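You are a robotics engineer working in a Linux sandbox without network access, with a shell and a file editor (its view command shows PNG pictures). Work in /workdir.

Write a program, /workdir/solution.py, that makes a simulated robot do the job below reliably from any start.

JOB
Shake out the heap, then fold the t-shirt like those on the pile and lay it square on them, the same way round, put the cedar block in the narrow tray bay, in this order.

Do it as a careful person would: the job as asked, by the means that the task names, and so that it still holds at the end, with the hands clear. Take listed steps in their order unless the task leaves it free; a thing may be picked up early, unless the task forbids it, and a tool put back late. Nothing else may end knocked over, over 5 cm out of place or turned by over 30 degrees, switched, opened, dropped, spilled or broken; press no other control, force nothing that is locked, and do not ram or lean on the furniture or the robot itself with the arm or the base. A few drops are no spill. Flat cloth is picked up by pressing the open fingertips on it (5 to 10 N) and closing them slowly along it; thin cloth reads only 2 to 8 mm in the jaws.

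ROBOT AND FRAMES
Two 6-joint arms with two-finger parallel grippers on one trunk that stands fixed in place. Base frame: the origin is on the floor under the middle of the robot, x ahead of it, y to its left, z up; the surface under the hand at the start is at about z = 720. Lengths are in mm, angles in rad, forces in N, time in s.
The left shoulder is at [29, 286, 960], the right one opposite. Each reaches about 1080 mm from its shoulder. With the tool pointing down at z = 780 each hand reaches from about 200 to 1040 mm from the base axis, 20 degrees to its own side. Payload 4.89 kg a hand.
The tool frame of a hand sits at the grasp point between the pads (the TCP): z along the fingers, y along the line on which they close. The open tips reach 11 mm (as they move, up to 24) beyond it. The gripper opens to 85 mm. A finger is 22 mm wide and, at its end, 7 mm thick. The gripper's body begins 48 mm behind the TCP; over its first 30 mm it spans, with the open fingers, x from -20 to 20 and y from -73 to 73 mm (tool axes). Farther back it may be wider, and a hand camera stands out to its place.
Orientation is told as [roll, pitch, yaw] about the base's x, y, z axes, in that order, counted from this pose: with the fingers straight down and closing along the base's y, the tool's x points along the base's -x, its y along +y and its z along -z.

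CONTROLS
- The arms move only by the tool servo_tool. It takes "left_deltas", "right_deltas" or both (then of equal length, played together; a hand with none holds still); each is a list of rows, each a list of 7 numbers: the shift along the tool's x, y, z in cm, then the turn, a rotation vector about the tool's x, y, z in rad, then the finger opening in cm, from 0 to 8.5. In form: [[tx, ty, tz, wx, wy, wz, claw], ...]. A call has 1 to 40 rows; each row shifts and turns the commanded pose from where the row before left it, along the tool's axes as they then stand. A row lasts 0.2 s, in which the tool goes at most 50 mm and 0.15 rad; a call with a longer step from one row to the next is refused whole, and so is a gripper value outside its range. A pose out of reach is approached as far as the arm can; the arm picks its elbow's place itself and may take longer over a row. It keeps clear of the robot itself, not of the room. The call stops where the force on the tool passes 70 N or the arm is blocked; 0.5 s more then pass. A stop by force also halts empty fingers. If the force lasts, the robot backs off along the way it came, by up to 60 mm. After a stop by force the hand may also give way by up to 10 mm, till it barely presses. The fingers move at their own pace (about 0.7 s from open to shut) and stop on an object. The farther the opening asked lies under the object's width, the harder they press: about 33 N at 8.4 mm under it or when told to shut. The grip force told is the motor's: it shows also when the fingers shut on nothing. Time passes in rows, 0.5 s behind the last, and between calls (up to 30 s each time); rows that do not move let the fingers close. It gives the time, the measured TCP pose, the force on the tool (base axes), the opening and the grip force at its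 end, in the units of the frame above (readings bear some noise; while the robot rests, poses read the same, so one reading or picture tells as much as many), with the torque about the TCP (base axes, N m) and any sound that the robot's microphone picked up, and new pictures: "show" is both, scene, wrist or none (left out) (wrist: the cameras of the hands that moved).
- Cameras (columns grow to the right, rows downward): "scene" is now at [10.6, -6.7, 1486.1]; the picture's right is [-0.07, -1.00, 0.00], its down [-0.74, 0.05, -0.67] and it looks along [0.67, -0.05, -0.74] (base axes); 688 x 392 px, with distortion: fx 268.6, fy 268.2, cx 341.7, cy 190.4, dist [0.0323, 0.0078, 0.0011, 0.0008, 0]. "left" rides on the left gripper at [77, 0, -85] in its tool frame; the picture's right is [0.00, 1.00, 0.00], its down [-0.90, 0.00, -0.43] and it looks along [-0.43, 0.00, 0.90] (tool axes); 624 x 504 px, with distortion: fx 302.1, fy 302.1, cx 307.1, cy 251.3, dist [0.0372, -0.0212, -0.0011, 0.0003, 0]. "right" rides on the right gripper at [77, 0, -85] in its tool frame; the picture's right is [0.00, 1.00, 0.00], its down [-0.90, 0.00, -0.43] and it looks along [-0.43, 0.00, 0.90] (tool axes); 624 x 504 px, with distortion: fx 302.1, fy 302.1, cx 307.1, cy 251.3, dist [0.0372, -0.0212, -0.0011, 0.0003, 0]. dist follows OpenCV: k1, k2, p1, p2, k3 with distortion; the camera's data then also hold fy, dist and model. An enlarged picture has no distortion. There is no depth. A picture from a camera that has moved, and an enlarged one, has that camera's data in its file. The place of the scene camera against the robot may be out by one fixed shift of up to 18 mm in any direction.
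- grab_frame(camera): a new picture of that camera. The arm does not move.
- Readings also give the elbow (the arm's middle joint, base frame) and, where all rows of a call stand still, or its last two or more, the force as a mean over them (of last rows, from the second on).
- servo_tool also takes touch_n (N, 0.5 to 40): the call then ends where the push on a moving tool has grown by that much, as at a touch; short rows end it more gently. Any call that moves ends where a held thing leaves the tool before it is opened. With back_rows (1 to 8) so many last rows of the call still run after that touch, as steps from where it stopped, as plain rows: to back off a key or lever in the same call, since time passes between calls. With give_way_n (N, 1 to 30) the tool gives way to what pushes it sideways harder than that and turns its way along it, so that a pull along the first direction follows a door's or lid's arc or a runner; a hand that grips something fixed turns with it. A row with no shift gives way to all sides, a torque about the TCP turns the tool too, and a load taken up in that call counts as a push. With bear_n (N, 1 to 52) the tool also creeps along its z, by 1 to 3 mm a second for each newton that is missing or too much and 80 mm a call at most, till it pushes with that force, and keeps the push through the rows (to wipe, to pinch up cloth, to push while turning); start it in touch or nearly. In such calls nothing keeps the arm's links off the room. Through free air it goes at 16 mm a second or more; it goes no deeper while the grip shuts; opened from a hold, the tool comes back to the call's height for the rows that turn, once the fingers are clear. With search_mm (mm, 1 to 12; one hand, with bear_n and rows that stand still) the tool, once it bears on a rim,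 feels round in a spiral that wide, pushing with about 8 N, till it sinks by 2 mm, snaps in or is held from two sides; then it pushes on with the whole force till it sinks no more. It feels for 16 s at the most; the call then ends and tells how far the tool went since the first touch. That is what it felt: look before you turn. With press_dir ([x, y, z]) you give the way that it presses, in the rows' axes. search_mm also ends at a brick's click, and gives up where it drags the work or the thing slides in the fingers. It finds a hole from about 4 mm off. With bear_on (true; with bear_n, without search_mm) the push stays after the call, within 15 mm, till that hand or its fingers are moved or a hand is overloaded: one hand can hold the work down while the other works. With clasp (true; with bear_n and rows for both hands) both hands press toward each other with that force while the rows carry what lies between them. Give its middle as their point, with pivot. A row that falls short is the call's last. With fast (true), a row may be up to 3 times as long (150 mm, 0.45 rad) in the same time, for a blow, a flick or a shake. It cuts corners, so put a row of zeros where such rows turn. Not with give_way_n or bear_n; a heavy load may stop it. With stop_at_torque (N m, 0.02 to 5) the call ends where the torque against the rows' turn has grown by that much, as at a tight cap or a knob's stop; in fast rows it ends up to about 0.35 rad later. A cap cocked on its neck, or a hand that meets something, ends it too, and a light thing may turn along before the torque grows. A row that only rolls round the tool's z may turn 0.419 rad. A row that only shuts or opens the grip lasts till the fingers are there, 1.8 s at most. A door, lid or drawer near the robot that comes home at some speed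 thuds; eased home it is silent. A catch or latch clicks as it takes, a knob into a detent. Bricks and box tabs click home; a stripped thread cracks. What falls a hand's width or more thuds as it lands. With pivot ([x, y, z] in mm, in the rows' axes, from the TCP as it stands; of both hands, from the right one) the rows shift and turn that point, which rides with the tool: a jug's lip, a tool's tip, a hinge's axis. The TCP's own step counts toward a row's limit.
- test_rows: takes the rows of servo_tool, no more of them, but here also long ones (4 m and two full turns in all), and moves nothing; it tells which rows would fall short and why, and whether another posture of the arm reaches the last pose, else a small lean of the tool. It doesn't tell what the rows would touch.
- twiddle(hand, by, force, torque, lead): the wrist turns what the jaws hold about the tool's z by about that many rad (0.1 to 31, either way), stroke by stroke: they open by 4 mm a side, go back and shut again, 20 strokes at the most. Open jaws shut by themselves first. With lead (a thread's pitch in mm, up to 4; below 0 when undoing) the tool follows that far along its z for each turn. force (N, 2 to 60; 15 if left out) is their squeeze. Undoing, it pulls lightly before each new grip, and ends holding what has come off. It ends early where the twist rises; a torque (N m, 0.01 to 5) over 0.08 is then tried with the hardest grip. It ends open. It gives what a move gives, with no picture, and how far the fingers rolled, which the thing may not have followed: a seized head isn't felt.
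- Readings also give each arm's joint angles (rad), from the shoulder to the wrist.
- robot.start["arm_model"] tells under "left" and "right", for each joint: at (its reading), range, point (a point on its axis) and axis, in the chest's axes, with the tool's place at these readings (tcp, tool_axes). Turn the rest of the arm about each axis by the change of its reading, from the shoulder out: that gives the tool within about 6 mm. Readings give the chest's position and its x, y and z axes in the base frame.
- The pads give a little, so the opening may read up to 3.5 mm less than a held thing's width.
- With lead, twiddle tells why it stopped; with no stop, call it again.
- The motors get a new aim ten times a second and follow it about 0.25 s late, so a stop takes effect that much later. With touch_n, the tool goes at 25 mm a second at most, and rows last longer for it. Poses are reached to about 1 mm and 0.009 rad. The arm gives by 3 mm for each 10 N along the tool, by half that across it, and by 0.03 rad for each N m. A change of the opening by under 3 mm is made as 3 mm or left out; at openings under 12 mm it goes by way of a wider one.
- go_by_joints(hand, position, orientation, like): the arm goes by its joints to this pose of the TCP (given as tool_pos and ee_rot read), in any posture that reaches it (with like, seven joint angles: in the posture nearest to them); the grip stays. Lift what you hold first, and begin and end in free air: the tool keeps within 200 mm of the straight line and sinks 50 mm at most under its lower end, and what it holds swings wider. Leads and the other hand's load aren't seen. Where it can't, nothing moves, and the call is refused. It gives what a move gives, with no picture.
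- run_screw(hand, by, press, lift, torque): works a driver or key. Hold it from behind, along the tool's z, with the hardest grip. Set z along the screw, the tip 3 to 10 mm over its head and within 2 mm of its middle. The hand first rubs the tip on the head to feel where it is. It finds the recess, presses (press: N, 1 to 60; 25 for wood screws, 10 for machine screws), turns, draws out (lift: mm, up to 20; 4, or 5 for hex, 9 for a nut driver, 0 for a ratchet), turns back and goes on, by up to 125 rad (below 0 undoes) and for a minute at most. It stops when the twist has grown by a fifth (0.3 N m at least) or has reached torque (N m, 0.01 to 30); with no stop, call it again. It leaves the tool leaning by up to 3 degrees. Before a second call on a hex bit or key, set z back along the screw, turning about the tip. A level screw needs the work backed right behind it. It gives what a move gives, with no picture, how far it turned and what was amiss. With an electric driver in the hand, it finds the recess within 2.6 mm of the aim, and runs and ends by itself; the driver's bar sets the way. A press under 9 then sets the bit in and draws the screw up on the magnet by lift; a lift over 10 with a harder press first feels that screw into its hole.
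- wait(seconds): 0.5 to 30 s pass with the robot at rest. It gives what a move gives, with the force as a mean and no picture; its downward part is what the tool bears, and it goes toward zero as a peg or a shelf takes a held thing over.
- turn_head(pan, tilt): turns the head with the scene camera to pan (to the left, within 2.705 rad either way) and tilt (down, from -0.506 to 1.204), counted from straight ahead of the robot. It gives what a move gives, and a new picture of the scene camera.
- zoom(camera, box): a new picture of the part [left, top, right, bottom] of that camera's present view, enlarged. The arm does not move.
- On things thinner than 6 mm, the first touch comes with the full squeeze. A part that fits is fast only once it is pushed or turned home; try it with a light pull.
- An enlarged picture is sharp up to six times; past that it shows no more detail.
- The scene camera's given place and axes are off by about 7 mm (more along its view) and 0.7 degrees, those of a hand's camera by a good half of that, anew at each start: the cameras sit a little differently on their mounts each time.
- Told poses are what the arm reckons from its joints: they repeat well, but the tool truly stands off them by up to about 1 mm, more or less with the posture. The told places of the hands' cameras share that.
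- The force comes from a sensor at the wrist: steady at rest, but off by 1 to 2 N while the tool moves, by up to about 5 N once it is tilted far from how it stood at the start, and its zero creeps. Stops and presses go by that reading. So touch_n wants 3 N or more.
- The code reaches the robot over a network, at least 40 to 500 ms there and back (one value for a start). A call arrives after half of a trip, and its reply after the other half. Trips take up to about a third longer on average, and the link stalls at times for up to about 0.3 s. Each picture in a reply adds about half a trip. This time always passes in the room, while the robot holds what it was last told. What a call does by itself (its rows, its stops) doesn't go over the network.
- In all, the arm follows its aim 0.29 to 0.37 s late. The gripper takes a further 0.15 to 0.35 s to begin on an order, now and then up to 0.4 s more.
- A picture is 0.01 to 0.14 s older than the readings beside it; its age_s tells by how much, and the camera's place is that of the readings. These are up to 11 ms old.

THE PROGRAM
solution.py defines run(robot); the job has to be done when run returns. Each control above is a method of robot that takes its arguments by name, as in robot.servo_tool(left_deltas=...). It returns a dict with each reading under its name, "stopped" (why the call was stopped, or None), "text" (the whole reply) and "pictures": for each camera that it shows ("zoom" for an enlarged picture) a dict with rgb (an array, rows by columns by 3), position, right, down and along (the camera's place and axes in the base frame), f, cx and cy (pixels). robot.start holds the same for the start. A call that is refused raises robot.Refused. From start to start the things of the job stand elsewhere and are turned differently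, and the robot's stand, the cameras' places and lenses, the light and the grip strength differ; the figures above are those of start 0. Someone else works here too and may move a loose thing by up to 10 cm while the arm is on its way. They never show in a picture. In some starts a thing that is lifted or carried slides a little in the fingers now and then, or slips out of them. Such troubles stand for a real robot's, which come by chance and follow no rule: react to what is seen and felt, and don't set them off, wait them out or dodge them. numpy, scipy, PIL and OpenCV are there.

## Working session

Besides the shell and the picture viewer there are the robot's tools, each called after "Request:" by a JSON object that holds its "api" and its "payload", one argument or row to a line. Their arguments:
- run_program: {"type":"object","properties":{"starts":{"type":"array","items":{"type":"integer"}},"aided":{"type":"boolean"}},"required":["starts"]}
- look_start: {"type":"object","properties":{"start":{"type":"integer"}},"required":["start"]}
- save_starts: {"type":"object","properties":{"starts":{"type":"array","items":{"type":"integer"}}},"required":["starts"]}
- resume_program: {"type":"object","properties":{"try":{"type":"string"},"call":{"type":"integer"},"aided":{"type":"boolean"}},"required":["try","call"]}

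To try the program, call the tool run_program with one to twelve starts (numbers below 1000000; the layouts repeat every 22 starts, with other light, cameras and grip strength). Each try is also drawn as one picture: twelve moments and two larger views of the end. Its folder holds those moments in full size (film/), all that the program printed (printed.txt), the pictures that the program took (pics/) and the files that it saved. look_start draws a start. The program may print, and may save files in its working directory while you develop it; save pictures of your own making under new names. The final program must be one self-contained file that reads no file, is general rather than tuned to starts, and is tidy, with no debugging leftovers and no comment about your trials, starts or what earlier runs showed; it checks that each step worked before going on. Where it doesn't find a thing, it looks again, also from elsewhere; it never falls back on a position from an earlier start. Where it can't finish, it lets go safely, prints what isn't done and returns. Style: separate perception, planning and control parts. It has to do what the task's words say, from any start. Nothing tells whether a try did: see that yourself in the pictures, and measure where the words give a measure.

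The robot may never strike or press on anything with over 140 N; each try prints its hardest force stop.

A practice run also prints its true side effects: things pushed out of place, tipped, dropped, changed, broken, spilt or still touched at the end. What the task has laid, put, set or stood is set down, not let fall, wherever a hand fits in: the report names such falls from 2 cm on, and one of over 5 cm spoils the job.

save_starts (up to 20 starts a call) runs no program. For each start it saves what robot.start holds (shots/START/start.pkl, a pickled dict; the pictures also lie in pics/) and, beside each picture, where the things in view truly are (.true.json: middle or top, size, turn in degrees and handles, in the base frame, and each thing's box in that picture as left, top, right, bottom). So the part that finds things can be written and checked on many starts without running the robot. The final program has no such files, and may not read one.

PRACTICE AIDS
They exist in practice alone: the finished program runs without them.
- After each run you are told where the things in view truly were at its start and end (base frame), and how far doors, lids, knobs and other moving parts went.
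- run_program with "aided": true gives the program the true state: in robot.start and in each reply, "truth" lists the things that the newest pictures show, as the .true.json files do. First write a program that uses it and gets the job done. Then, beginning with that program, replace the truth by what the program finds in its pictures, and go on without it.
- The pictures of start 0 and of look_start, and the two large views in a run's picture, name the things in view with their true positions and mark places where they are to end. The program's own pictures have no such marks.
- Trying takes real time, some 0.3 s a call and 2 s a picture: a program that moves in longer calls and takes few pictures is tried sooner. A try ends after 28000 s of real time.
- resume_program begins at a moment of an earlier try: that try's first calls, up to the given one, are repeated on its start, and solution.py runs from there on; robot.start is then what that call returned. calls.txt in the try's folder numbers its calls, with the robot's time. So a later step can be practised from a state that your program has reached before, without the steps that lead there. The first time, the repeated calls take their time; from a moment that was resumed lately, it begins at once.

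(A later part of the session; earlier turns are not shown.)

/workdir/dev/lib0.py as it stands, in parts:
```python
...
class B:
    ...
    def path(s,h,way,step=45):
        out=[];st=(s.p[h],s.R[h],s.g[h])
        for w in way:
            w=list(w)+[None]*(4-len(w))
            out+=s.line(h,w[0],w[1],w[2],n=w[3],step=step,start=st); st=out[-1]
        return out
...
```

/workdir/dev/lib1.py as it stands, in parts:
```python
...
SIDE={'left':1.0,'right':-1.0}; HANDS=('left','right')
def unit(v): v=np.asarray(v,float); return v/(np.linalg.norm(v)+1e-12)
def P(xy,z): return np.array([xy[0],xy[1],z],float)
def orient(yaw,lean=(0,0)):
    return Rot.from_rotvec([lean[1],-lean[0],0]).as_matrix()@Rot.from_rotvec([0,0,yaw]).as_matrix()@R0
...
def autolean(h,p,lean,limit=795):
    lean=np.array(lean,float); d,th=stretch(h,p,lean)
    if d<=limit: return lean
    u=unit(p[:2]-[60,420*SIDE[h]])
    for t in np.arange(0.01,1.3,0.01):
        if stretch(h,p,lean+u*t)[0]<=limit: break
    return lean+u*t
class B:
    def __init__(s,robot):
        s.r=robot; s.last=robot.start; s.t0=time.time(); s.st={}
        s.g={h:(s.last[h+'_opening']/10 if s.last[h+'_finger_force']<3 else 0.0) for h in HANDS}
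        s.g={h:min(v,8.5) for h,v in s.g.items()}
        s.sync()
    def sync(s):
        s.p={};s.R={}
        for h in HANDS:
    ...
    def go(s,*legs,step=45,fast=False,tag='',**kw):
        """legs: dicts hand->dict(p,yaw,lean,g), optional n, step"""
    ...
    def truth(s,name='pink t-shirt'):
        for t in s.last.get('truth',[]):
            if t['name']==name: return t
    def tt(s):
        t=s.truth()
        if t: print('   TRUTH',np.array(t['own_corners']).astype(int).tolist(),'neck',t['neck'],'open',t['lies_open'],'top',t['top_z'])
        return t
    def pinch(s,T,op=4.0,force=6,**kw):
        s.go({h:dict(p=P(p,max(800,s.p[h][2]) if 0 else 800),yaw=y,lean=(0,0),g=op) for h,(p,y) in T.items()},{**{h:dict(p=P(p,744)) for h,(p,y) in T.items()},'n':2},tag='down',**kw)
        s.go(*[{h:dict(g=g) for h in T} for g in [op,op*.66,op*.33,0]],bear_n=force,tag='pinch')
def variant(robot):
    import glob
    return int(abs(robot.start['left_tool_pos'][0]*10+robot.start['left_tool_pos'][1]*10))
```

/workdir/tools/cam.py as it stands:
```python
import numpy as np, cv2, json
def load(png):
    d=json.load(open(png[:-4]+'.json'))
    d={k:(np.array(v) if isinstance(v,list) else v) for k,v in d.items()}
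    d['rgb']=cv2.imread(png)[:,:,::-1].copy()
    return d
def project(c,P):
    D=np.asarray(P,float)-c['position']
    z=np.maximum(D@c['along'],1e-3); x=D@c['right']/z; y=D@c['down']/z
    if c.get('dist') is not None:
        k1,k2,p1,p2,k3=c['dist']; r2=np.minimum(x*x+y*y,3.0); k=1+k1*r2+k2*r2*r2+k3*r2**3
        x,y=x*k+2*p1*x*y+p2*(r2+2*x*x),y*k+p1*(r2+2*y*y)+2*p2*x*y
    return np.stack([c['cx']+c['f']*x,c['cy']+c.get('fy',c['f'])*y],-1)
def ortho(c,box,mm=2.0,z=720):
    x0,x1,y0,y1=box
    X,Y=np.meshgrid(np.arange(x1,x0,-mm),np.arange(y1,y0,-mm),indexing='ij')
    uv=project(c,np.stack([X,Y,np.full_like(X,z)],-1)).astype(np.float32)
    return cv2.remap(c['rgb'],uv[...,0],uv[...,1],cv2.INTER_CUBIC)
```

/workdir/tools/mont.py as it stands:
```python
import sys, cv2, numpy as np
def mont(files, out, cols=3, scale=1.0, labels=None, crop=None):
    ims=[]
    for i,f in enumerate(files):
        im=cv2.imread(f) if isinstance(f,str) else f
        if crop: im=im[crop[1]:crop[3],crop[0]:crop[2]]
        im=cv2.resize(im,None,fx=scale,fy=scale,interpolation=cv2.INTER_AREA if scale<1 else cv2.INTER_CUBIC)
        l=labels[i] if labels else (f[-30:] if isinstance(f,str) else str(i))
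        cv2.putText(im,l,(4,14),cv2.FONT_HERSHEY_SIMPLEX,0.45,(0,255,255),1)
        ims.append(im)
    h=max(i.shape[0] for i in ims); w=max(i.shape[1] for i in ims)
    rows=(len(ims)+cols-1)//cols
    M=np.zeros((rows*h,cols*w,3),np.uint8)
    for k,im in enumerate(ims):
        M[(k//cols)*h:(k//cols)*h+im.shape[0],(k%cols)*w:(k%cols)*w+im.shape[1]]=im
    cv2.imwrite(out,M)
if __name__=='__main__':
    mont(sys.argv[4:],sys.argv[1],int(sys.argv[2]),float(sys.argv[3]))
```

View /workdir/v/a.png

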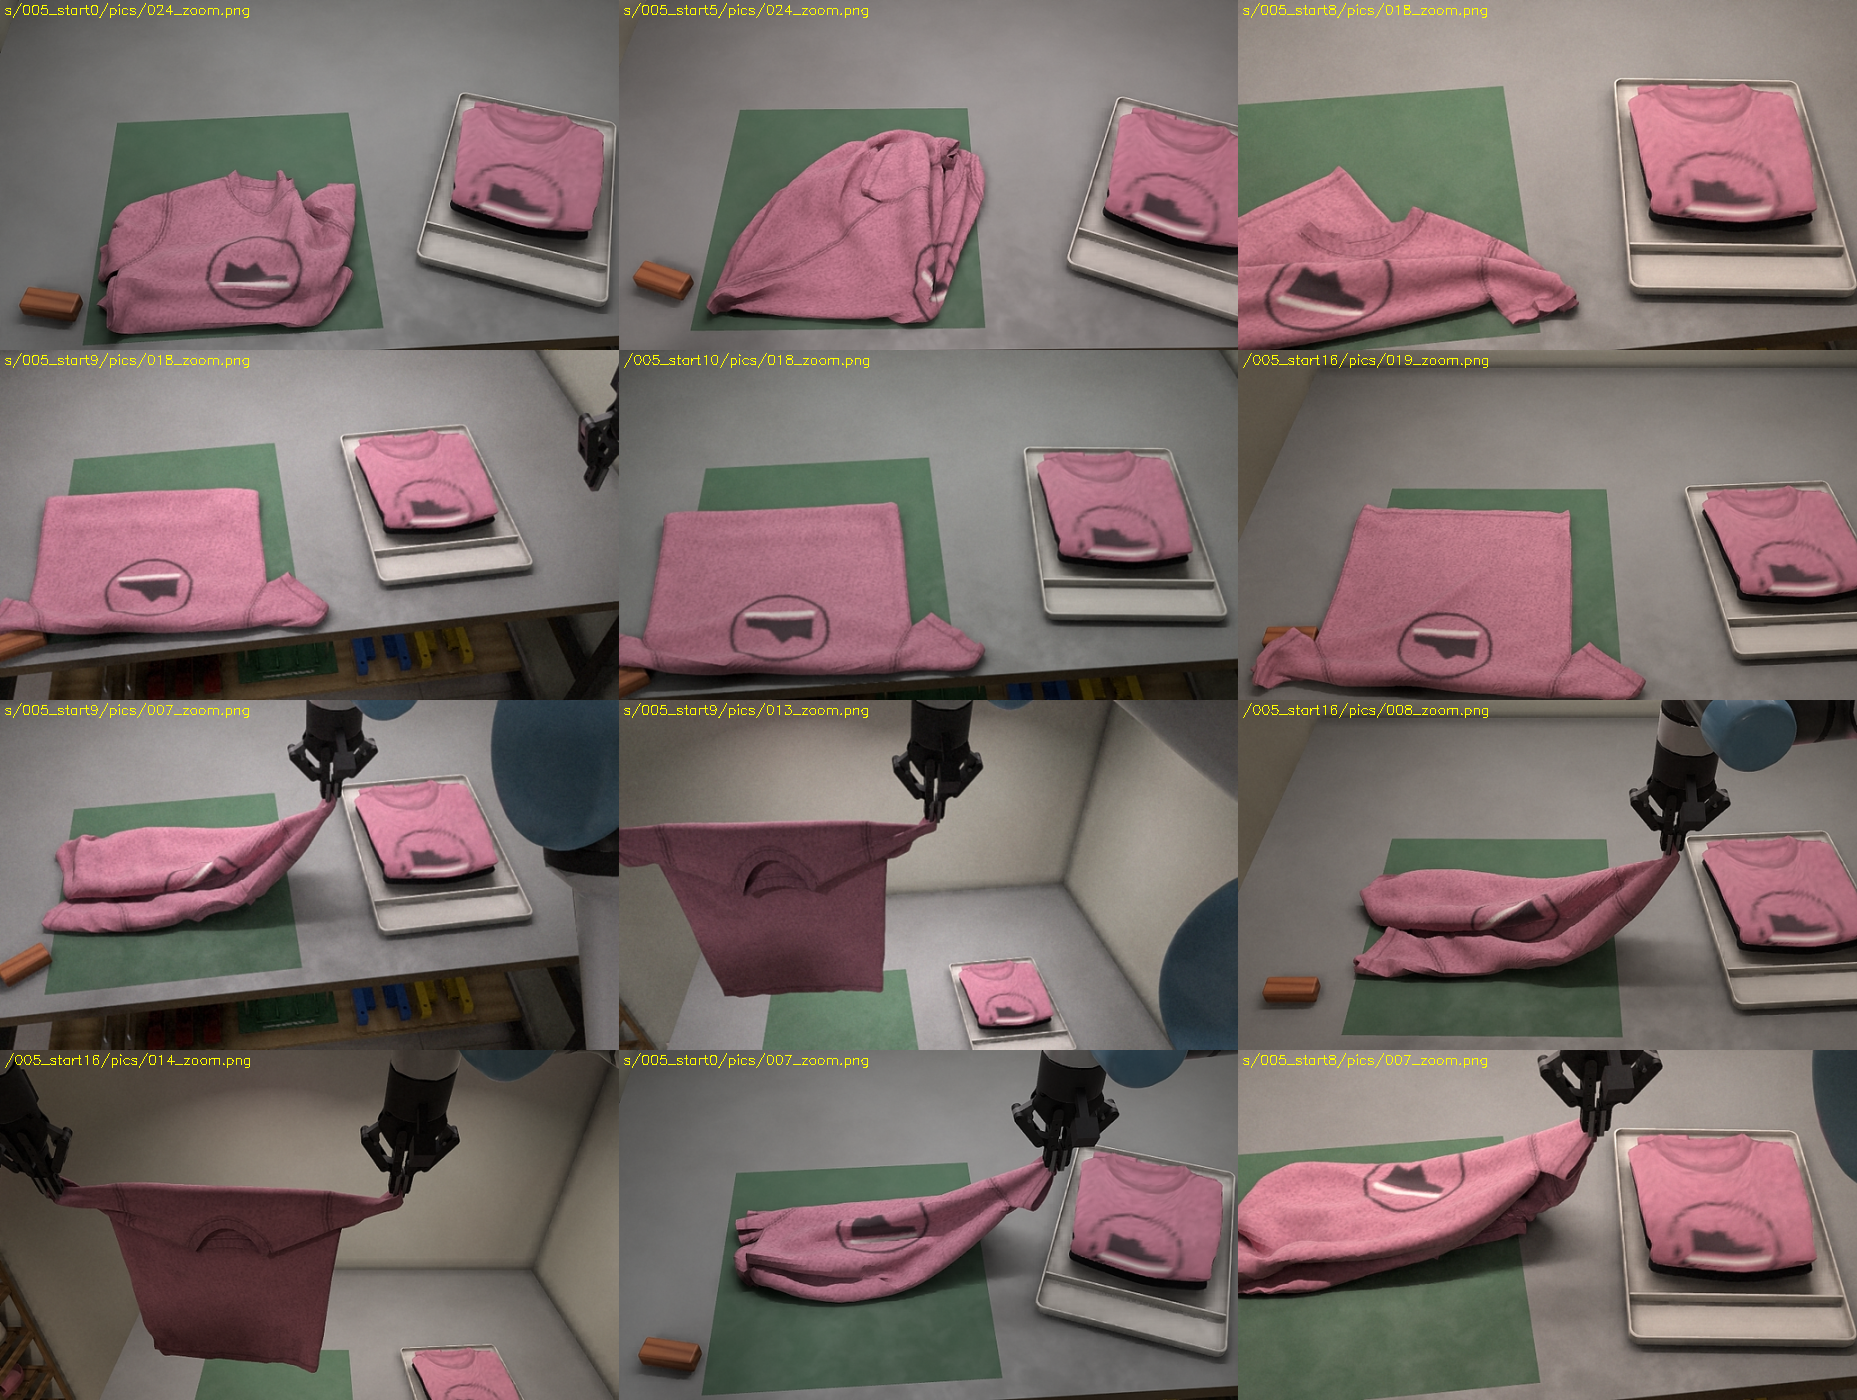

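```bash
cd /workdir; python3 - <<'E'
s=open('dev/lib1.py').read()
s=s.replace("class B:","def print(*a):\n    with open('log.txt','a') as f: f.write(' '.join(str(x) for x in a)+'\\n')\nclass B:")
a=s.index("    def pinch(s,T"); b=s.index("def variant")
s=s[:a]+'''    def pinch(s,T,op=4.0,n=5,z=742.5,hover=800,**kw):
        def at(h,p,y,dz):
            lean=autolean(h,P(p,744),(0,0),790); t=np.linalg.norm(lean); a=orient(y,lean)[:,2]
            q=P(np.array(p[:2])-23*a[:2],z-23*(1-np.cos(t))+11*np.sin(t)+dz)
            return dict(p=q,yaw=y,lean=lean)
        legs=[{h:dict(**at(h,p,y,hover-z),g=op) for h,(p,y) in T.items()},{**{h:at(h,p,y,12) for h,(p,y) in T.items()},'n':1},{**{h:at(h,p,y,0) for h,(p,y) in T.items()},'n':2}]
        s.go(*legs,tag='down',**kw)
        legs=[{h:dict(**at(h,p,y,0.4*k),g=op*(1-k/n)) for h,(p,y) in T.items()} for k in range(1,n+1)]+[{h:dict(g=0) for h in T}]
        s.go(*legs,tag='pinch',**kw)
    def survey(s,c,z=1120,h='left'):
        o='right' if h=='left' else 'left'
        s.go({h:dict(p=[c[0]+30,c[1],z],yaw=0,lean=(0.3,0),g=8.5),o:dict(p=[500,450*SIDE[o],1000],yaw=0,lean=(0,0))},show='both')
        return s.tt()
'''+s[b:]
open('dev/lib1.py','w').write(s)
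E
cat dev/lib1.py > solution.py; cat >> solution.py <<'E'
def run(robot):
    b=B(robot)
    b.last=robot.servo_tool(left_deltas=[[0,0,0,0,0,0,8.5]],show='scene')
    t=b.tt(); oc=np.array(t['own_corners'])
    b.pinch({'left':(oc[1]+[-18,-12,0],0),'right':(oc[0]+[-18,12,0],0)},show='wrist')
    y0=90; sep=312
    def both(x,z,lean=0,n=1,**k): return dict(left=dict(p=[x,y0+sep/2,z],lean=(lean,0),**k),right=dict(p=[x,y0-sep/2,z],lean=(lean,0),**k),n=n)
    b.go(both(800,1000,0.2),both(850,1230,0.6),show='scene'); b.tt()
    x0=540
    b.go(both(x0+440,1200,0.8),both(x0+440,1200,0.8,n=3),both(x0+430,1150,0.8),both(x0+100,830,0.5),both(x0,752,0.5),tag='lay',show='scene'); b.tt()
    b.go(dict(left=dict(g=3),right=dict(g=3)),both(x0-20,850,0.3))
    b.survey([760,y0])
    b.go(dict(left=dict(p=[500,480,1000],lean=(0,0))),show='scene')
    robot.zoom(camera='scene',box=[200,100,460,250])
E
```

```text
(no output)
```

Request:
{"api": "resume_program", "payload": {
  "try": "runs/005_start16",
  "call": 15,
  "aided": true
}}

```text
start 16: the program ran to its end; ended at 90 s after 9 calls; force stops 0; side effects: none; picture: runs/006_start16/film.png
truly, at the start (base frame, mm): pink t-shirt middle [725.0, 97.0, 755.0], its own corners (two of the hem, then the upper outer ends) [[720.0, 16.0, 722.0], [702.0, 92.0, 721.0], [823.0, 114.0, 721.0], [652.0, 36.0, 723.0]], the middle of its top edge [778.0, 188.0, 721.0], 17% lying open; cedar block middle [600.0, 364.0, 731.0], turned -89.0 degrees; narrow tray bay top [617.0, -360.0, 724.0], turned -86.0 degrees; folded pink t-shirt middle [785.0, -345.0, 755.0], turned -86.0 degrees; white clothes tray middle [760.0, -350.0, 728.0], turned -86.0 degrees; folded black t-shirt middle [795.0, -345.0, 734.0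], turned -87.0 degrees
truly, at the end (base frame, mm): pink t-shirt middle [748.0, 90.0, 725.0], its own corners (two of the hem, then the upper outer ends) [[569.0, -72.0, 740.0], [571.0, 248.0, 742.0], [850.0, 339.0, 722.0], [847.0, -160.0, 729.0]], the middle of its top edge [966.0, 91.0, 724.0], 84% lying open; cedar block middle [601.0, 365.0, 731.0], turned -89.0 degrees; narrow tray bay top [617.0, -360.0, 724.0], turned -86.0 degrees; white clothes tray middle [760.0, -350.0, 728.0], turned -86.0 degrees; folded pink t-shirt middle [785.0, -345.0, 755.0], turned -86.0 degrees; folded black t-shirt middle [795.0, -345.0, 734.0], turned -87.0 degrees
```

```bash
cd /workdir; R=runs/006_start16; cat $R/log.txt; cat $R/calls.txt | tail -12 | tr '\n' ';'; ls $R/pics/*.png | tr '\n' ' '; python3 tools/mont.py v/a.png 4 0.75 $(ls $R/pics/*.png | tail -12)
```

```text
   TRUTH [[866, -19, 722], [874, 319, 730], [542, 390, 725], [529, -108, 727]] neck [624.0, 144.0, 722.0] open 0.73 top 754.0
down n=18 t=62.3 r10  L [857, 307, 744] F[-0.2, 0.4, 2.9] o40.8 g0 R [847, -6, 743] F[-0.1, 0.1, 5.1] o40.5 g1
pinch n=6 t=70.9 r77  L [856, 306, 746] F[0.8, -2.0, 3.7] o5.1 g2 R [848, -6, 745] F[0.3, 2.7, 4.3] o3.3 g22
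 n=12 t=74.6 r106  L [851, 246, 1228] F[-0.3, -2.0, -0.9] o2.7 g25 R [852, -64, 1230] F[-0.3, 1.8, 0.8] o3.3 g22
   TRUTH [[879, -65, 1220], [872, 246, 1225], [858, 287, 846], [873, -105, 844]] neck [867.0, 87.0, 762.0] open 0.15 top 1235.0
lay n=23 t=80.3 r144  L [541, 247, 753] F[0.5, -1.8, 0.4] o2.7 g24 R [540, -64, 754] F[-0.1, 1.9, 2.0] o3.3 g22
   TRUTH [[567, -65, 741], [562, 247, 747], [850, 339, 722], [847, -160, 729]] neck [966.0, 91.0, 724.0] open 0.85 top 757.0
 n=4 t=82.8 r156  L [520, 245, 849] F[-0.1, -0.1, 0.0] o30.0 g0 R [520, -67, 849] F[-0.2, 0.6, 1.1] o30.3 g0
 n=10 t=85.9 r160  L [790, 91, 1119] F[-0.4, 0.1, -0.1] o85.2 g0 R [502, -450, 1000] F[0.0, 1.1, 0.4] o30.3 g0
   TRUTH [[569, -72, 740], [571, 248, 742], [850, 339, 722], [847, -160, 729]] neck [966.0, 91.0, 724.0] open 0.84 top 751.0
 n=12 t=89.7 r163  L [500, 479, 998] F[0.1, -0.1, -0.5] o85.2 g0 R [502, -449, 1000] F[0.4, 0.9, 0.8] o30.3 g0
13 52.3 s servo_tool;14 55.9 s servo_tool;15 56.3 s zoom;16 57.6 s servo_tool;17 62.3 s servo_tool;18 70.9 s servo_tool;19 74.6 s servo_tool;20 80.3 s servo_tool;21 82.8 s servo_tool;22 85.9 s servo_tool;23 89.7 s servo_tool;24 90.1 s zoom;runs/006_start16/pics/024_zoom.png runs/006_start16/pics/025_scene.png runs/006_start16/pics/026_left.png runs/006_start16/pics/026_right.png runs/006_start16/pics/027_left.png runs/006_start16/pics/027_right.png runs/006_start16/pics/029_scene.png runs/006_start16/pics/030_scene.png runs/006_start16/pics/032_left.png runs/006_start16/pics/032_right.png runs/006_start16/pics/032_scene.png runs/006_start16/pics/033_scene.png runs/006_start16/pics/034_zoom.png 
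```

View /workdir/v/a.png

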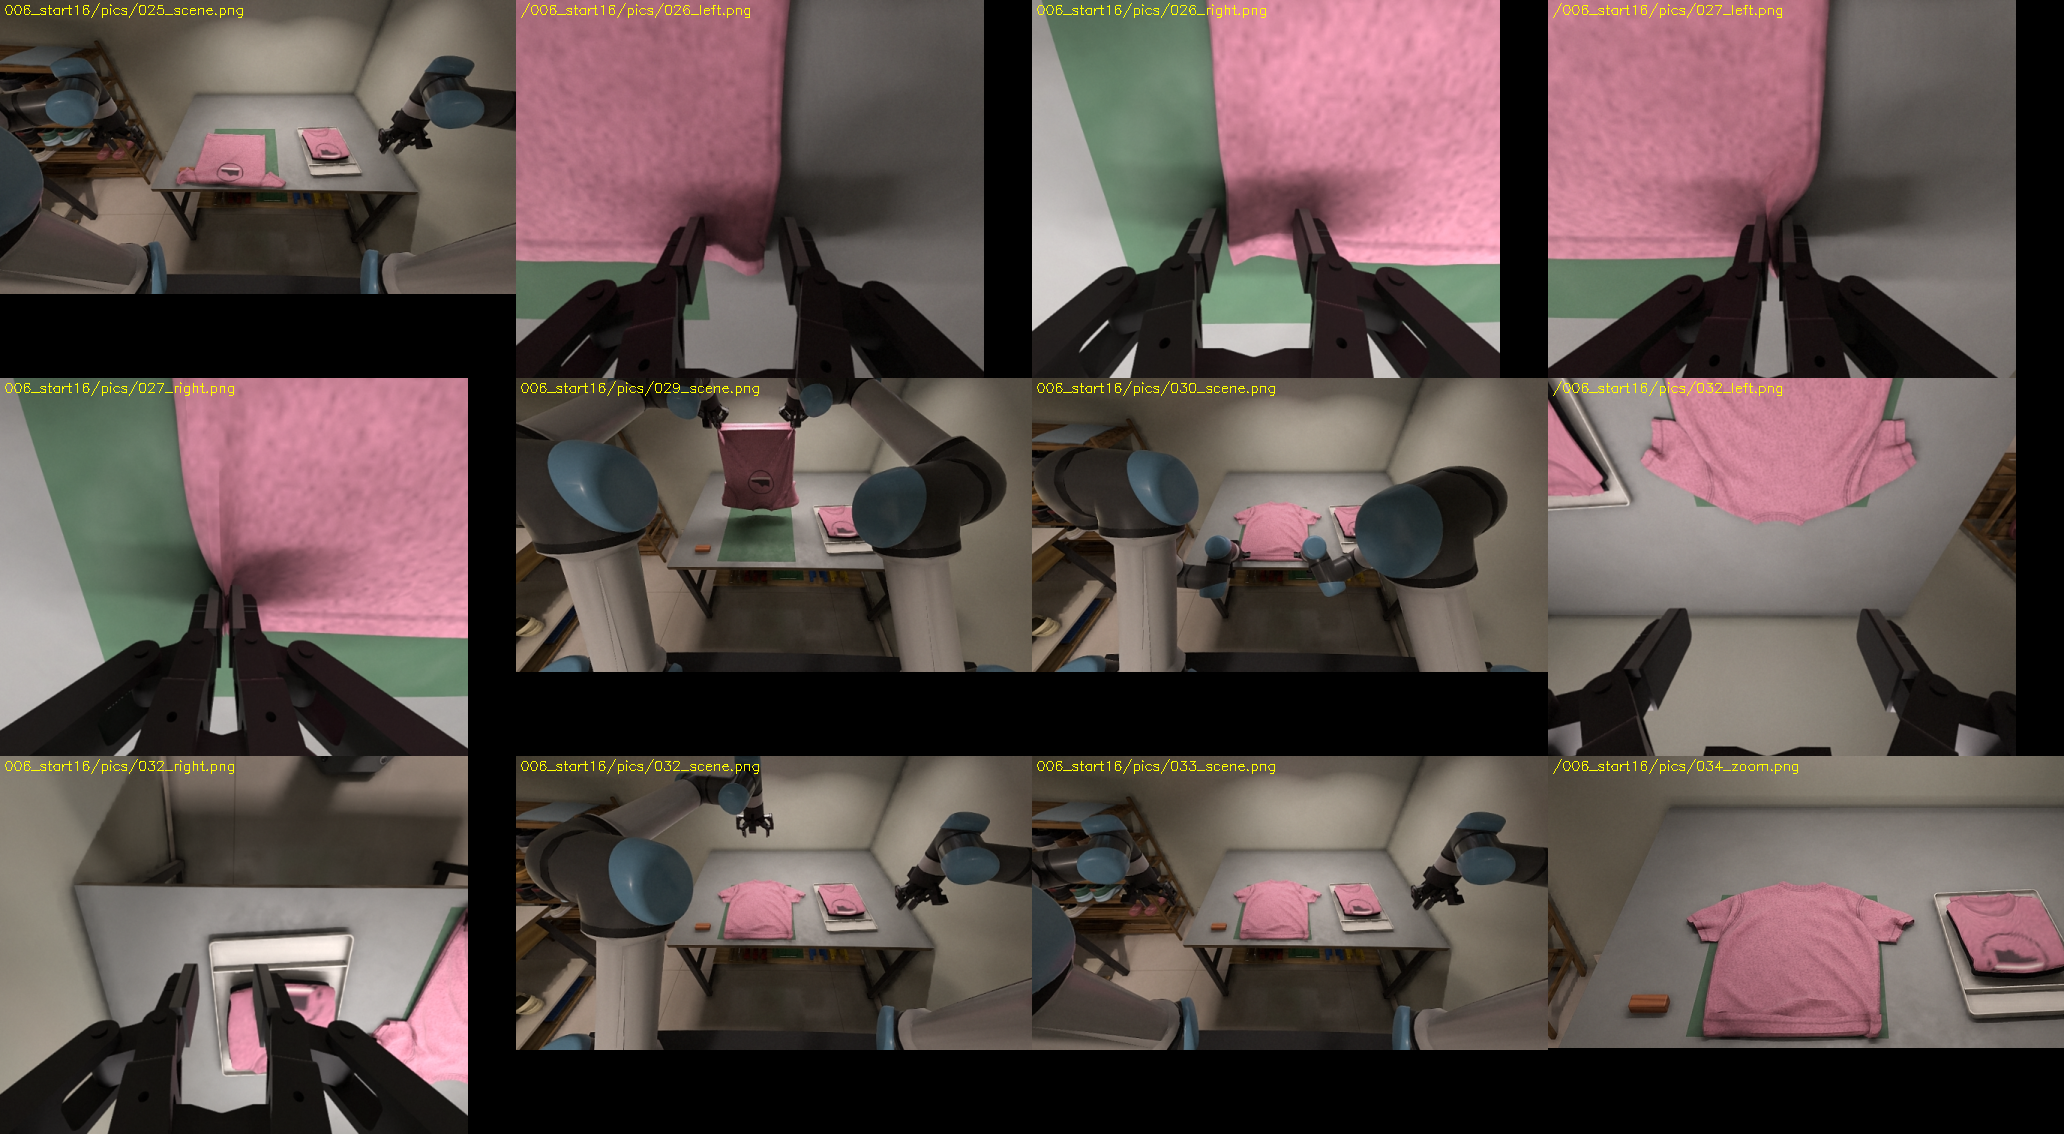

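```bash
cd /workdir; cat >> tools/cam.py <<'E'
def grid(o,box,mm,step=100):
    o=o.copy()
    for x in range(int(np.ceil(box[0]/step))*step,int(box[1]),step):
        for y in range(int(np.ceil(box[2]/step))*step,int(box[3]),step):
            p=(int((box[3]-y)/mm),int((box[1]-x)/mm)); cv2.drawMarker(o,p,(255,255,0),cv2.MARKER_CROSS,5)
            if y==int(np.ceil(box[2]/step))*step: cv2.putText(o,str(x),(p[0]-34,p[1]),0,0.4,(255,255,0))
            if x==int(np.ceil(box[0]/step))*step: cv2.putText(o,str(y),(p[0],p[1]-4),0,0.4,(255,255,0))
    return o
E
python3 - <<'E'
import sys; sys.path.insert(0,'tools')
from cam import *; from mont import mont
box=(480,1050,-230,420)
ims=[grid(ortho(load(f),box,1.0,z)[:,:,::-1],box,1.0,50) for f,z in [('runs/006_start16/pics/034_zoom.png',724),('runs/006_start16/pics/032_left.png',724),('runs/005_start16/pics/019_zoom.png',724)]]
mont(ims,'v/a.png',3,1)
E
```

```text
(no output)
```

View /workdir/v/a.png

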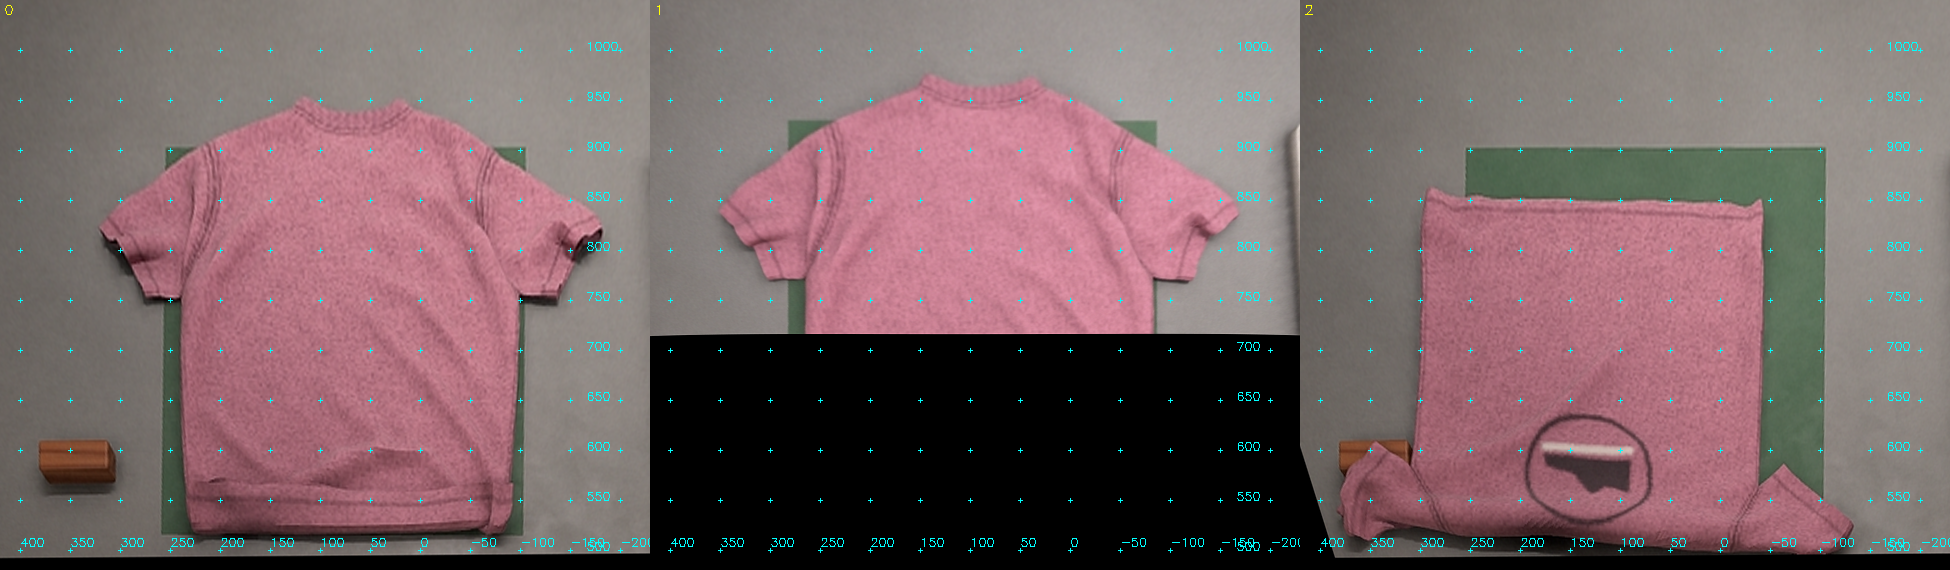

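```bash
cd /workdir; python3 - <<'E'
s=open('dev/lib1.py').read()
a=s.index("        legs=[{h:dict(**at(h,p,y,0.4*k)"); b=s.index("        s.go(*legs,tag='pinch'")
s=s[:a]+"        legs=[{h:dict(g=0) for h in T}]\n"+s[b:]
s=s.replace("    def survey(","""    def park(s,box=[200,100,460,250]):
        s.go({h:dict(p=P(s.p[h],max(s.p[h][2],880))) for h in HANDS},{h:dict(p=[560,430*SIDE[h],980],lean=(0,0)) for h in HANDS},show='scene')
        s.r.zoom(camera='scene',box=box)
        return s.tt()
    def survey(""")
open('dev/lib1.py','w').write(s)
E
cat dev/lib1.py > solution.py; cat >> solution.py <<'E'
H=np.pi/2
def run(robot):
    b=B(robot)
    b.last=robot.servo_tool(left_deltas=[[0,0,0,0,0,0,8.5]],show='scene')
    t=b.tt(); oc=np.array(t['own_corners'])
    b.pinch({'left':(oc[1]+[-14,-14,0],-H),'right':(oc[0]+[-14,14,0],H)},show='wrist')
    y0=90; sep=312
    def both(x,z,lean=0,n=1,**k): return dict(left=dict(p=[x,y0+sep/2,z],lean=(lean,0),**k),right=dict(p=[x,y0-sep/2,z],lean=(lean,0),**k),n=n)
    x0=535
    b.go(both(800,1000,0.2),both(x0+450,1220,0.8),both(x0+450,1220,0.8,n=3),both(x0+440,1160,0.8),both(x0+100,830,0.8),both(x0,752,0.8),tag='lay',show='scene'); b.tt()
    b.go(dict(left=dict(g=2.5),right=dict(g=2.5)),both(x0-30,770,0.8),both(x0-30,850,0.4))
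    t=b.park(); oc=np.array(t['own_corners'])[:,:2]; neck=np.array(t['neck'][:2])
    u=unit(oc[:2].mean(0)-neck); v=np.array([u[1],-u[0]])
    if v[1]<0: v=-v
    S=lambda a,c:neck+a*u+c*v
    L=(oc[:2].mean(0)-neck)@u; print('L',L,u,v)
    ang=np.arctan2(v[1],v[0])-H
    def fold(h,uu,g,f=100,zend=760):
        sg=SIDE[h]; d=g-f
        b.go({h:dict(p=P(S(uu,sg*(g-0.3*d)),744+0.45*d)),'step':25},{h:dict(p=P(S(uu,sg*f),744+0.75*d),lean=v*sg*0.2),'step':25},{h:dict(p=P(S(uu,sg*(f-0.6*d)),750+0.4*d),lean=v*sg*0.4),'step':25},{h:dict(p=P(S(uu,sg*(f-d)),zend),lean=v*sg*0.5),'step':25},{h:dict(g=2.5)},tag='fold',show='both')
        b.go({h:dict(p=P(S(uu,sg*(f-d-20)),zend+25))},{h:dict(p=P(S(uu,sg*(f-d-20)),860),lean=(0,0))},{h:dict(p=P(S(uu,sg*280),880))})
    b.pinch({h:(S(160,SIDE[h]*218),ang) for h in HANDS},show='wrist')
    for h in HANDS: fold(h,160,218)
    t=b.park(); oc=np.array(t['own_corners'])[:,:2]
    b.pinch({h:(oc[np.argmax(oc[:2,1]*SIDE[h])]-u*25-v*SIDE[h]*12,ang) for h in HANDS},show='wrist')
    for h in HANDS: fold(h,L-25,158,zend=754)
    b.park()
E
```

```text
(no output)
```

Request:
{"api": "resume_program", "payload": {
  "try": "runs/005_start16",
  "call": 15,
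  "aided": true
}}

```text
start 16: the program ran to its end; ended at 122 s after 23 calls; force stops 0; side effects: none; picture: runs/007_start16/film.png
truly, at the start (base frame, mm): pink t-shirt middle [725.0, 97.0, 755.0], its own corners (two of the hem, then the upper outer ends) [[720.0, 16.0, 722.0], [702.0, 92.0, 721.0], [823.0, 114.0, 721.0], [652.0, 36.0, 723.0]], the middle of its top edge [778.0, 188.0, 721.0], 17% lying open; cedar block middle [600.0, 364.0, 731.0], turned -89.0 degrees; narrow tray bay top [617.0, -360.0, 724.0], turned -86.0 degrees; folded pink t-shirt middle [785.0, -345.0, 755.0], turned -86.0 degrees; white clothes tray middle [760.0, -350.0, 728.0], turned -86.0 degrees; folded black t-shirt middle [795.0, -345.0, 734.0], turned -87.0 degrees
truly, at the end (base frame, mm): pink t-shirt middle [762.0, 69.0, 726.0], its own corners (two of the hem, then the upper outer ends) [[523.0, -81.0, 733.0], [538.0, 121.0, 743.0], [817.0, 168.0, 743.0], [918.0, -79.0, 737.0]], the middle of its top edge [983.0, 98.0, 722.0], 72% lying open; cedar block middle [601.0, 364.0, 731.0], turned -89.0 degrees; narrow tray bay top [617.0, -360.0, 724.0], turned -86.0 degrees; folded pink t-shirt middle [785.0, -345.0, 755.0], turned -86.0 degrees; white clothes tray middle [760.0, -350.0, 728.0], turned -86.0 degrees; folded black t-shirt middle [795.0, -345.0, 734.0], turned -87.0 degrees
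```

```bash
cd /workdir; R=runs/007_start16; cut -c1-190 $R/log.txt; python3 tools/mont.py v/a.png 4 0.75 $(ls $R/pics/*_{zoom,scene}.png | sort | tail -12)
```

```text
   TRUTH [[866, -19, 722], [874, 319, 730], [542, 390, 725], [529, -108, 727]] neck [624.0, 144.0, 722.0] open 0.73 top 754.0
down n=18 t=62.3 r7  L [860, 305, 744] F[0.4, 0.4, 2.8] o40.8 g0 R [851, -4, 743] F[0.2, 0.4, 4.7] o40.5 g1
pinch n=1 t=64.4 r15  L [860, 305, 746] F[-1.1, 0.1, 5.5] o3.6 g24 R [850, -4, 745] F[-1.3, 1.4, 7.2] o3.6 g25
lay n=36 t=72.9 r54  L [535, 248, 751] F[-0.1, -0.6, 0.0] o3.6 g25 R [534, -66, 751] F[0.4, 0.5, 1.6] o3.3 g25
   TRUTH [[554, -83, 735], [546, 261, 741], [894, 337, 737], [921, -84, 737]] neck [990.0, 91.0, 727.0] open 0.89 top 748.0
 n=5 t=75.4 r61  L [505, 247, 850] F[-0.2, -0.4, -0.6] o25.5 g0 R [505, -66, 849] F[0.0, 0.2, 0.9] o25.2 g0
 n=10 t=78.4 r63  L [560, 430, 980] F[0.1, -0.6, -0.4] o25.5 g0 R [559, -431, 979] F[0.1, 0.3, 1.0] o25.2 g0
   TRUTH [[525, -78, 737], [528, 255, 739], [893, 337, 737], [921, -84, 737]] neck [990.0, 91.0, 727.0] open 0.93 top 745.0
L 463.5067421300353 [-0.99998545 -0.00539366] [-0.00539366  0.99998545]
down n=15 t=83.0 r69  L [828, 308, 744] F[0.1, 0.5, 4.0] o40.5 g0 R [831, -128, 742] F[0.1, 0.2, 3.8] o40.5 g1
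pinch n=1 t=85.2 r80  L [829, 307, 746] F[-0.1, -1.4, 7.1] o3.3 g25 R [831, -128, 743] F[-0.7, 0.0, 6.7] o0.0 g18
fold n=15 t=89.3 r97  L [830, 81, 763] F[0.2, 0.5, -0.1] o2.7 g25 R [831, -128, 743] F[-0.8, 0.4, 7.4] o0.0 g18
    SHORT left 9 ['time: 89.3', 'left_opening: 2.7', 'left_finger_force: 24.9', 'left hand out of reach, approached as far as the arm can: row 14 (row 14: the arm would meet the other arm; s
 n=13 t=91.5 r103  L [830, 81, 764] F[0.3, 0.3, 0.0] o24.9 g0 R [831, -128, 743] F[-1.1, 0.1, 7.5] o0.0 g17
    SHORT left 312 ['time: 91.5', 'left_opening: 24.9', 'left_finger_force: 0.1', 'left hand out of reach, approached as far as the arm can: row 1 (row 1: the arm would meet the other arm; s
fold n=15 t=92.7 r107  L [830, 81, 764] F[0.2, 0.2, -0.1] o24.9 g0 R [831, -128, 743] F[-0.5, 0.1, 5.6] o0.0 g18
    SHORT right 237 ['time: 92.7', 'left_opening: 24.9', 'left_finger_force: 0.0', 'right_opening: 0.0', 'right_finger_force: 17.9', 'right hand out of reach, approached as far as the arm ca
 n=16 t=94.8 r112  L [830, 81, 764] F[0.1, 0.7, -0.1] o24.9 g0 R [831, -128, 743] F[-0.5, 1.2, 5.2] o24.9 g0
    SHORT right 152 ['time: 94.8', 'left_opening: 24.9', 'left_finger_force: 0.0', 'right_opening: 24.9', 'right_finger_force: 0.0', 'right hand out of reach, approached as far as the arm ca
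 n=15 t=98.9 r119  L [560, 431, 979] F[0.4, -0.4, 0.0] o24.9 g0 R [562, -429, 982] F[0.1, 1.0, 0.4] o24.9 g0
   TRUTH [[528, -74, 737], [560, 240, 751], [837, 146, 743], [919, -81, 737]] neck [988.0, 94.0, 723.0] open 0.74 top 754.0
down n=14 t=103.2 r125  L [585, 229, 744] F[0.4, 0.8, 5.1] o39.9 g0 R [552, -63, 744] F[0.3, 0.4, 4.6] o39.9 g0
pinch n=1 t=109.5 r152  L [585, 227, 746] F[0.2, -4.3, 9.9] o6.3 g9 R [553, -62, 745] F[1.3, 3.0, 9.2] o3.6 g25
fold n=9 t=112.3 r165  L [551, 141, 760] F[0.2, 0.4, -0.2] o4.8 g25 R [553, -62, 745] F[0.8, 2.4, 9.7] o3.6 g25
    SHORT left 12 ['time: 112.3', 'left_opening: 4.8', 'left_finger_force: 25.3', 'left hand out of reach, approached as far as the arm can: row 8 (row 8: the arm would meet the other arm; s
 n=11 t=114.5 r178  L [551, 141, 760] F[0.3, 0.6, -0.1] o24.9 g0 R [553, -62, 745] F[0.8, 2.2, 9.5] o3.6 g25
    SHORT left 257 ['time: 114.5', 'left_opening: 24.9', 'left_finger_force: 0.1', 'left hand out of reach, approached as far as the arm can: row 1 (row 1: the arm would meet the other arm; 
fold n=9 t=115.7 r186  L [551, 141, 760] F[0.0, 0.6, 0.0] o24.9 g0 R [553, -62, 745] F[0.8, 1.9, 9.7] o3.6 g25
    SHORT right 109 ['time: 115.7', 'left_opening: 24.9', 'left_finger_force: 0.2', 'right_opening: 3.6', 'right_finger_force: 24.6', 'right hand out of reach, approached as far as the arm c
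 n=11 t=117.8 r199  L [551, 141, 760] F[0.0, 0.4, 0.1] o24.9 g0 R [553, -63, 745] F[0.4, 0.4, 9.0] o24.9 g0
    SHORT right 189 ['time: 117.8', 'left_opening: 24.9', 'left_finger_force: 0.1', 'right_opening: 24.9', 'right_finger_force: 0.3', 'right hand out of reach, approached as far as the arm c
 n=13 t=121.4 r214  L [560, 430, 981] F[0.2, -0.5, -0.6] o24.9 g0 R [559, -430, 980] F[-0.1, 0.8, 0.5] o24.3 g0
   TRUTH [[523, -81, 733], [538, 121, 743], [817, 168, 743], [918, -79, 737]] neck [983.0, 98.0, 722.0] open 0.72 top 754.0
```

View /workdir/v/a.png

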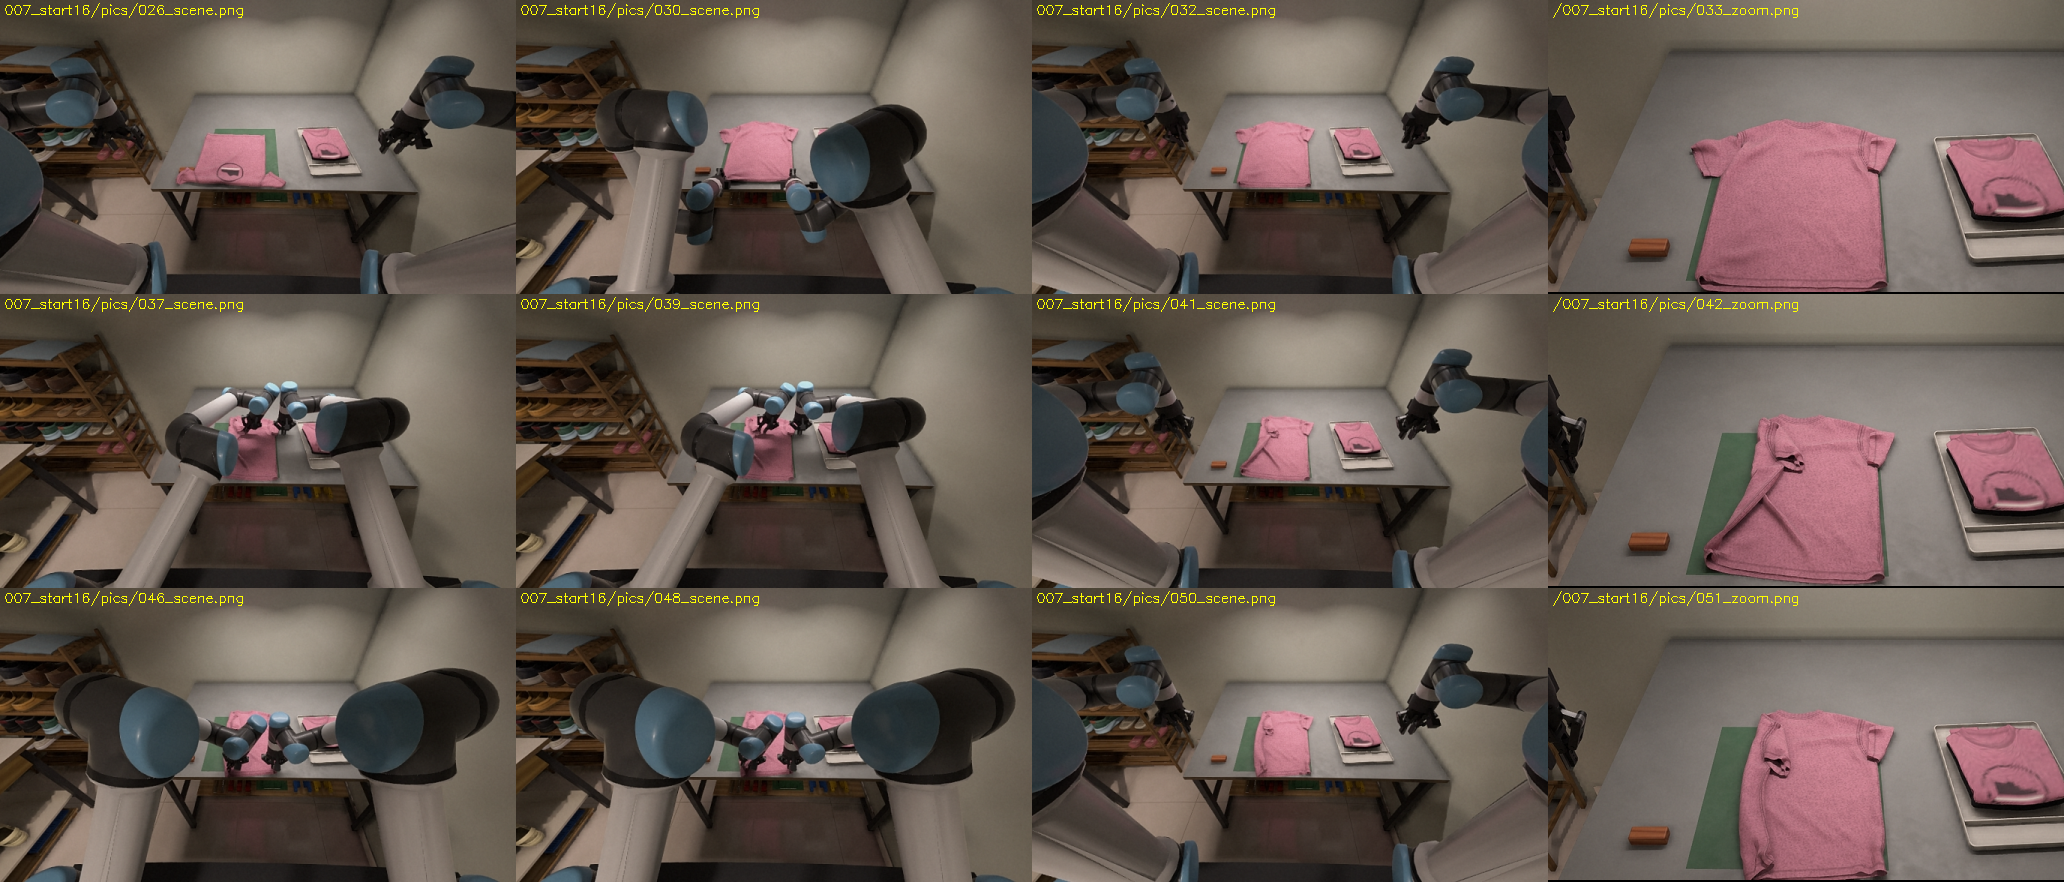

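```bash
cd /workdir; cat dev/lib1.py > solution.py; cat >> solution.py <<'E'
H=np.pi/2
def run(robot):
    b=B(robot)
    b.last=robot.servo_tool(left_deltas=[[0,0,0,0,0,0,8.5]],show='scene')
    t=b.tt(); oc=np.array(t['own_corners'])
    b.pinch({'left':(oc[1]+[-14,-14,0],-H),'right':(oc[0]+[-14,14,0],H)})
    y0=70; sep=312
    def both(x,z,lean=0,n=1,**k): return dict(left=dict(p=[x,y0+sep/2,z],lean=(lean,0),**k),right=dict(p=[x,y0-sep/2,z],lean=(lean,0),**k),n=n)
    x0=540
    b.go(both(800,1000,0.2),both(x0+450,1220,0.8),both(x0+450,1220,0.8,n=3),both(x0+440,1160,0.8),both(x0+100,830,0.8),both(x0,752,0.8),tag='lay')
    b.go(dict(left=dict(g=2.5),right=dict(g=2.5)),both(x0-30,770,0.8),both(x0-30,850,0.4))
    t=b.park(); oc=np.array(t['own_corners'])[:,:2]; neck=np.array(t['neck'][:2])
    u=unit(oc[:2].mean(0)-neck); v=np.array([u[1],-u[0]])
    if v[1]<0: v=-v
    S=lambda a,c:neck+a*u+c*v
    L=(oc[:2].mean(0)-neck)@u; print('L',L,u,v)
    ang=np.arctan2(v[1],v[0])-H
    def fold(h,uu,g,f=108,zend=758):
        sg=SIDE[h]; d=g-f
        b.go({h:dict(p=P(S(uu,sg*(g-0.3*d)),744+0.45*d)),'step':25},{h:dict(p=P(S(uu,sg*f),744+0.75*d),lean=v*sg*0.2),'step':25},{h:dict(p=P(S(uu,sg*(f-0.6*d)),750+0.4*d),lean=v*sg*0.4),'step':25},{h:dict(p=P(S(uu,sg*(f-d)),zend),lean=v*sg*0.5),'step':25},{h:dict(g=2.5)},
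             {h:dict(p=P(S(uu,sg*(f-d-20)),zend+25))},{h:dict(p=P(S(uu,sg*(f-d-20)),840),lean=(0,0))},{h:dict(p=P(S(uu,sg*280),860))},tag='fold',show='scene')
    for h in HANDS:
        sg=SIDE[h]
        tip=max((oc[2:]-neck)@v*sg); g=min(215,tip-15)
        b.pinch({h:(S(150,sg*g),ang)}); fold(h,150,g)
        t=b.tt(); o2=np.array(t['own_corners'])[:,:2]
        q=o2[np.argmax(o2[:2,1]*sg)]-u*22-v*sg*12
        b.pinch({h:(q,ang)}); fold(h,L-22,158,zend=753)
    t=b.park(); neck=np.array(t['neck'][:2])
    b.pinch({h:(S(L-15,SIDE[h]*80),ang-H*SIDE[h]) for h in HANDS},op=4.5,z=744,show='wrist')
    def two(uu,z,lean): return {**{h:dict(p=P(S(uu,SIDE[h]*80),z),lean=u*lean) for h in HANDS},'step':30}
    b.go(two(L-90,850,0),two(L/2,920,0),two(110,850,0),two(22,762,0),show='scene',tag='cross')
    b.go({h:dict(g=2.5) for h in HANDS},two(10,790,0),two(10,860,0))
    t=b.park()
    b.pinch({'right':(S(222,0),ang+H)},op=6.0,z=744,show='both')
    b.go(dict(right=dict(p=P(S(200,0),850))),dict(right=dict(p=P(S(120,0),1020))),show='both')
    robot.zoom(camera='scene',box=[220,60,440,230])
    pile=b.truth('folded pink t-shirt'); a=np.radians(pile['yaw']+90); d=np.array([np.cos(a),np.sin(a)]); c=np.array(pile['centre'][:2])
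    b.go(dict(right=dict(p=P(c+d*60,1030),yaw=a-H)),show='scene',step=30)
    b.go(dict(right=dict(p=P(c+d*115,1010),lean=d*0.3),n=5),dict(right=dict(p=P(c+d*115,985),lean=d*0.3)),dict(right=dict(p=P(c+d*20,880),lean=d*0.6)),dict(right=dict(p=P(c-d*115,802),lean=d*0.9)),step=25,show='both')
    b.go(dict(right=dict(g=3.5)),dict(right=dict(p=P(c-d*160,820))),dict(right=dict(p=P(c-d*160,900))),dict(right=dict(p=P(c-d*20,1000),yaw=a,lean=d*0.4,g=8.5)),show='wrist')
    b.park(box=[330,110,480,210])
E
```

```text
(no output)
```

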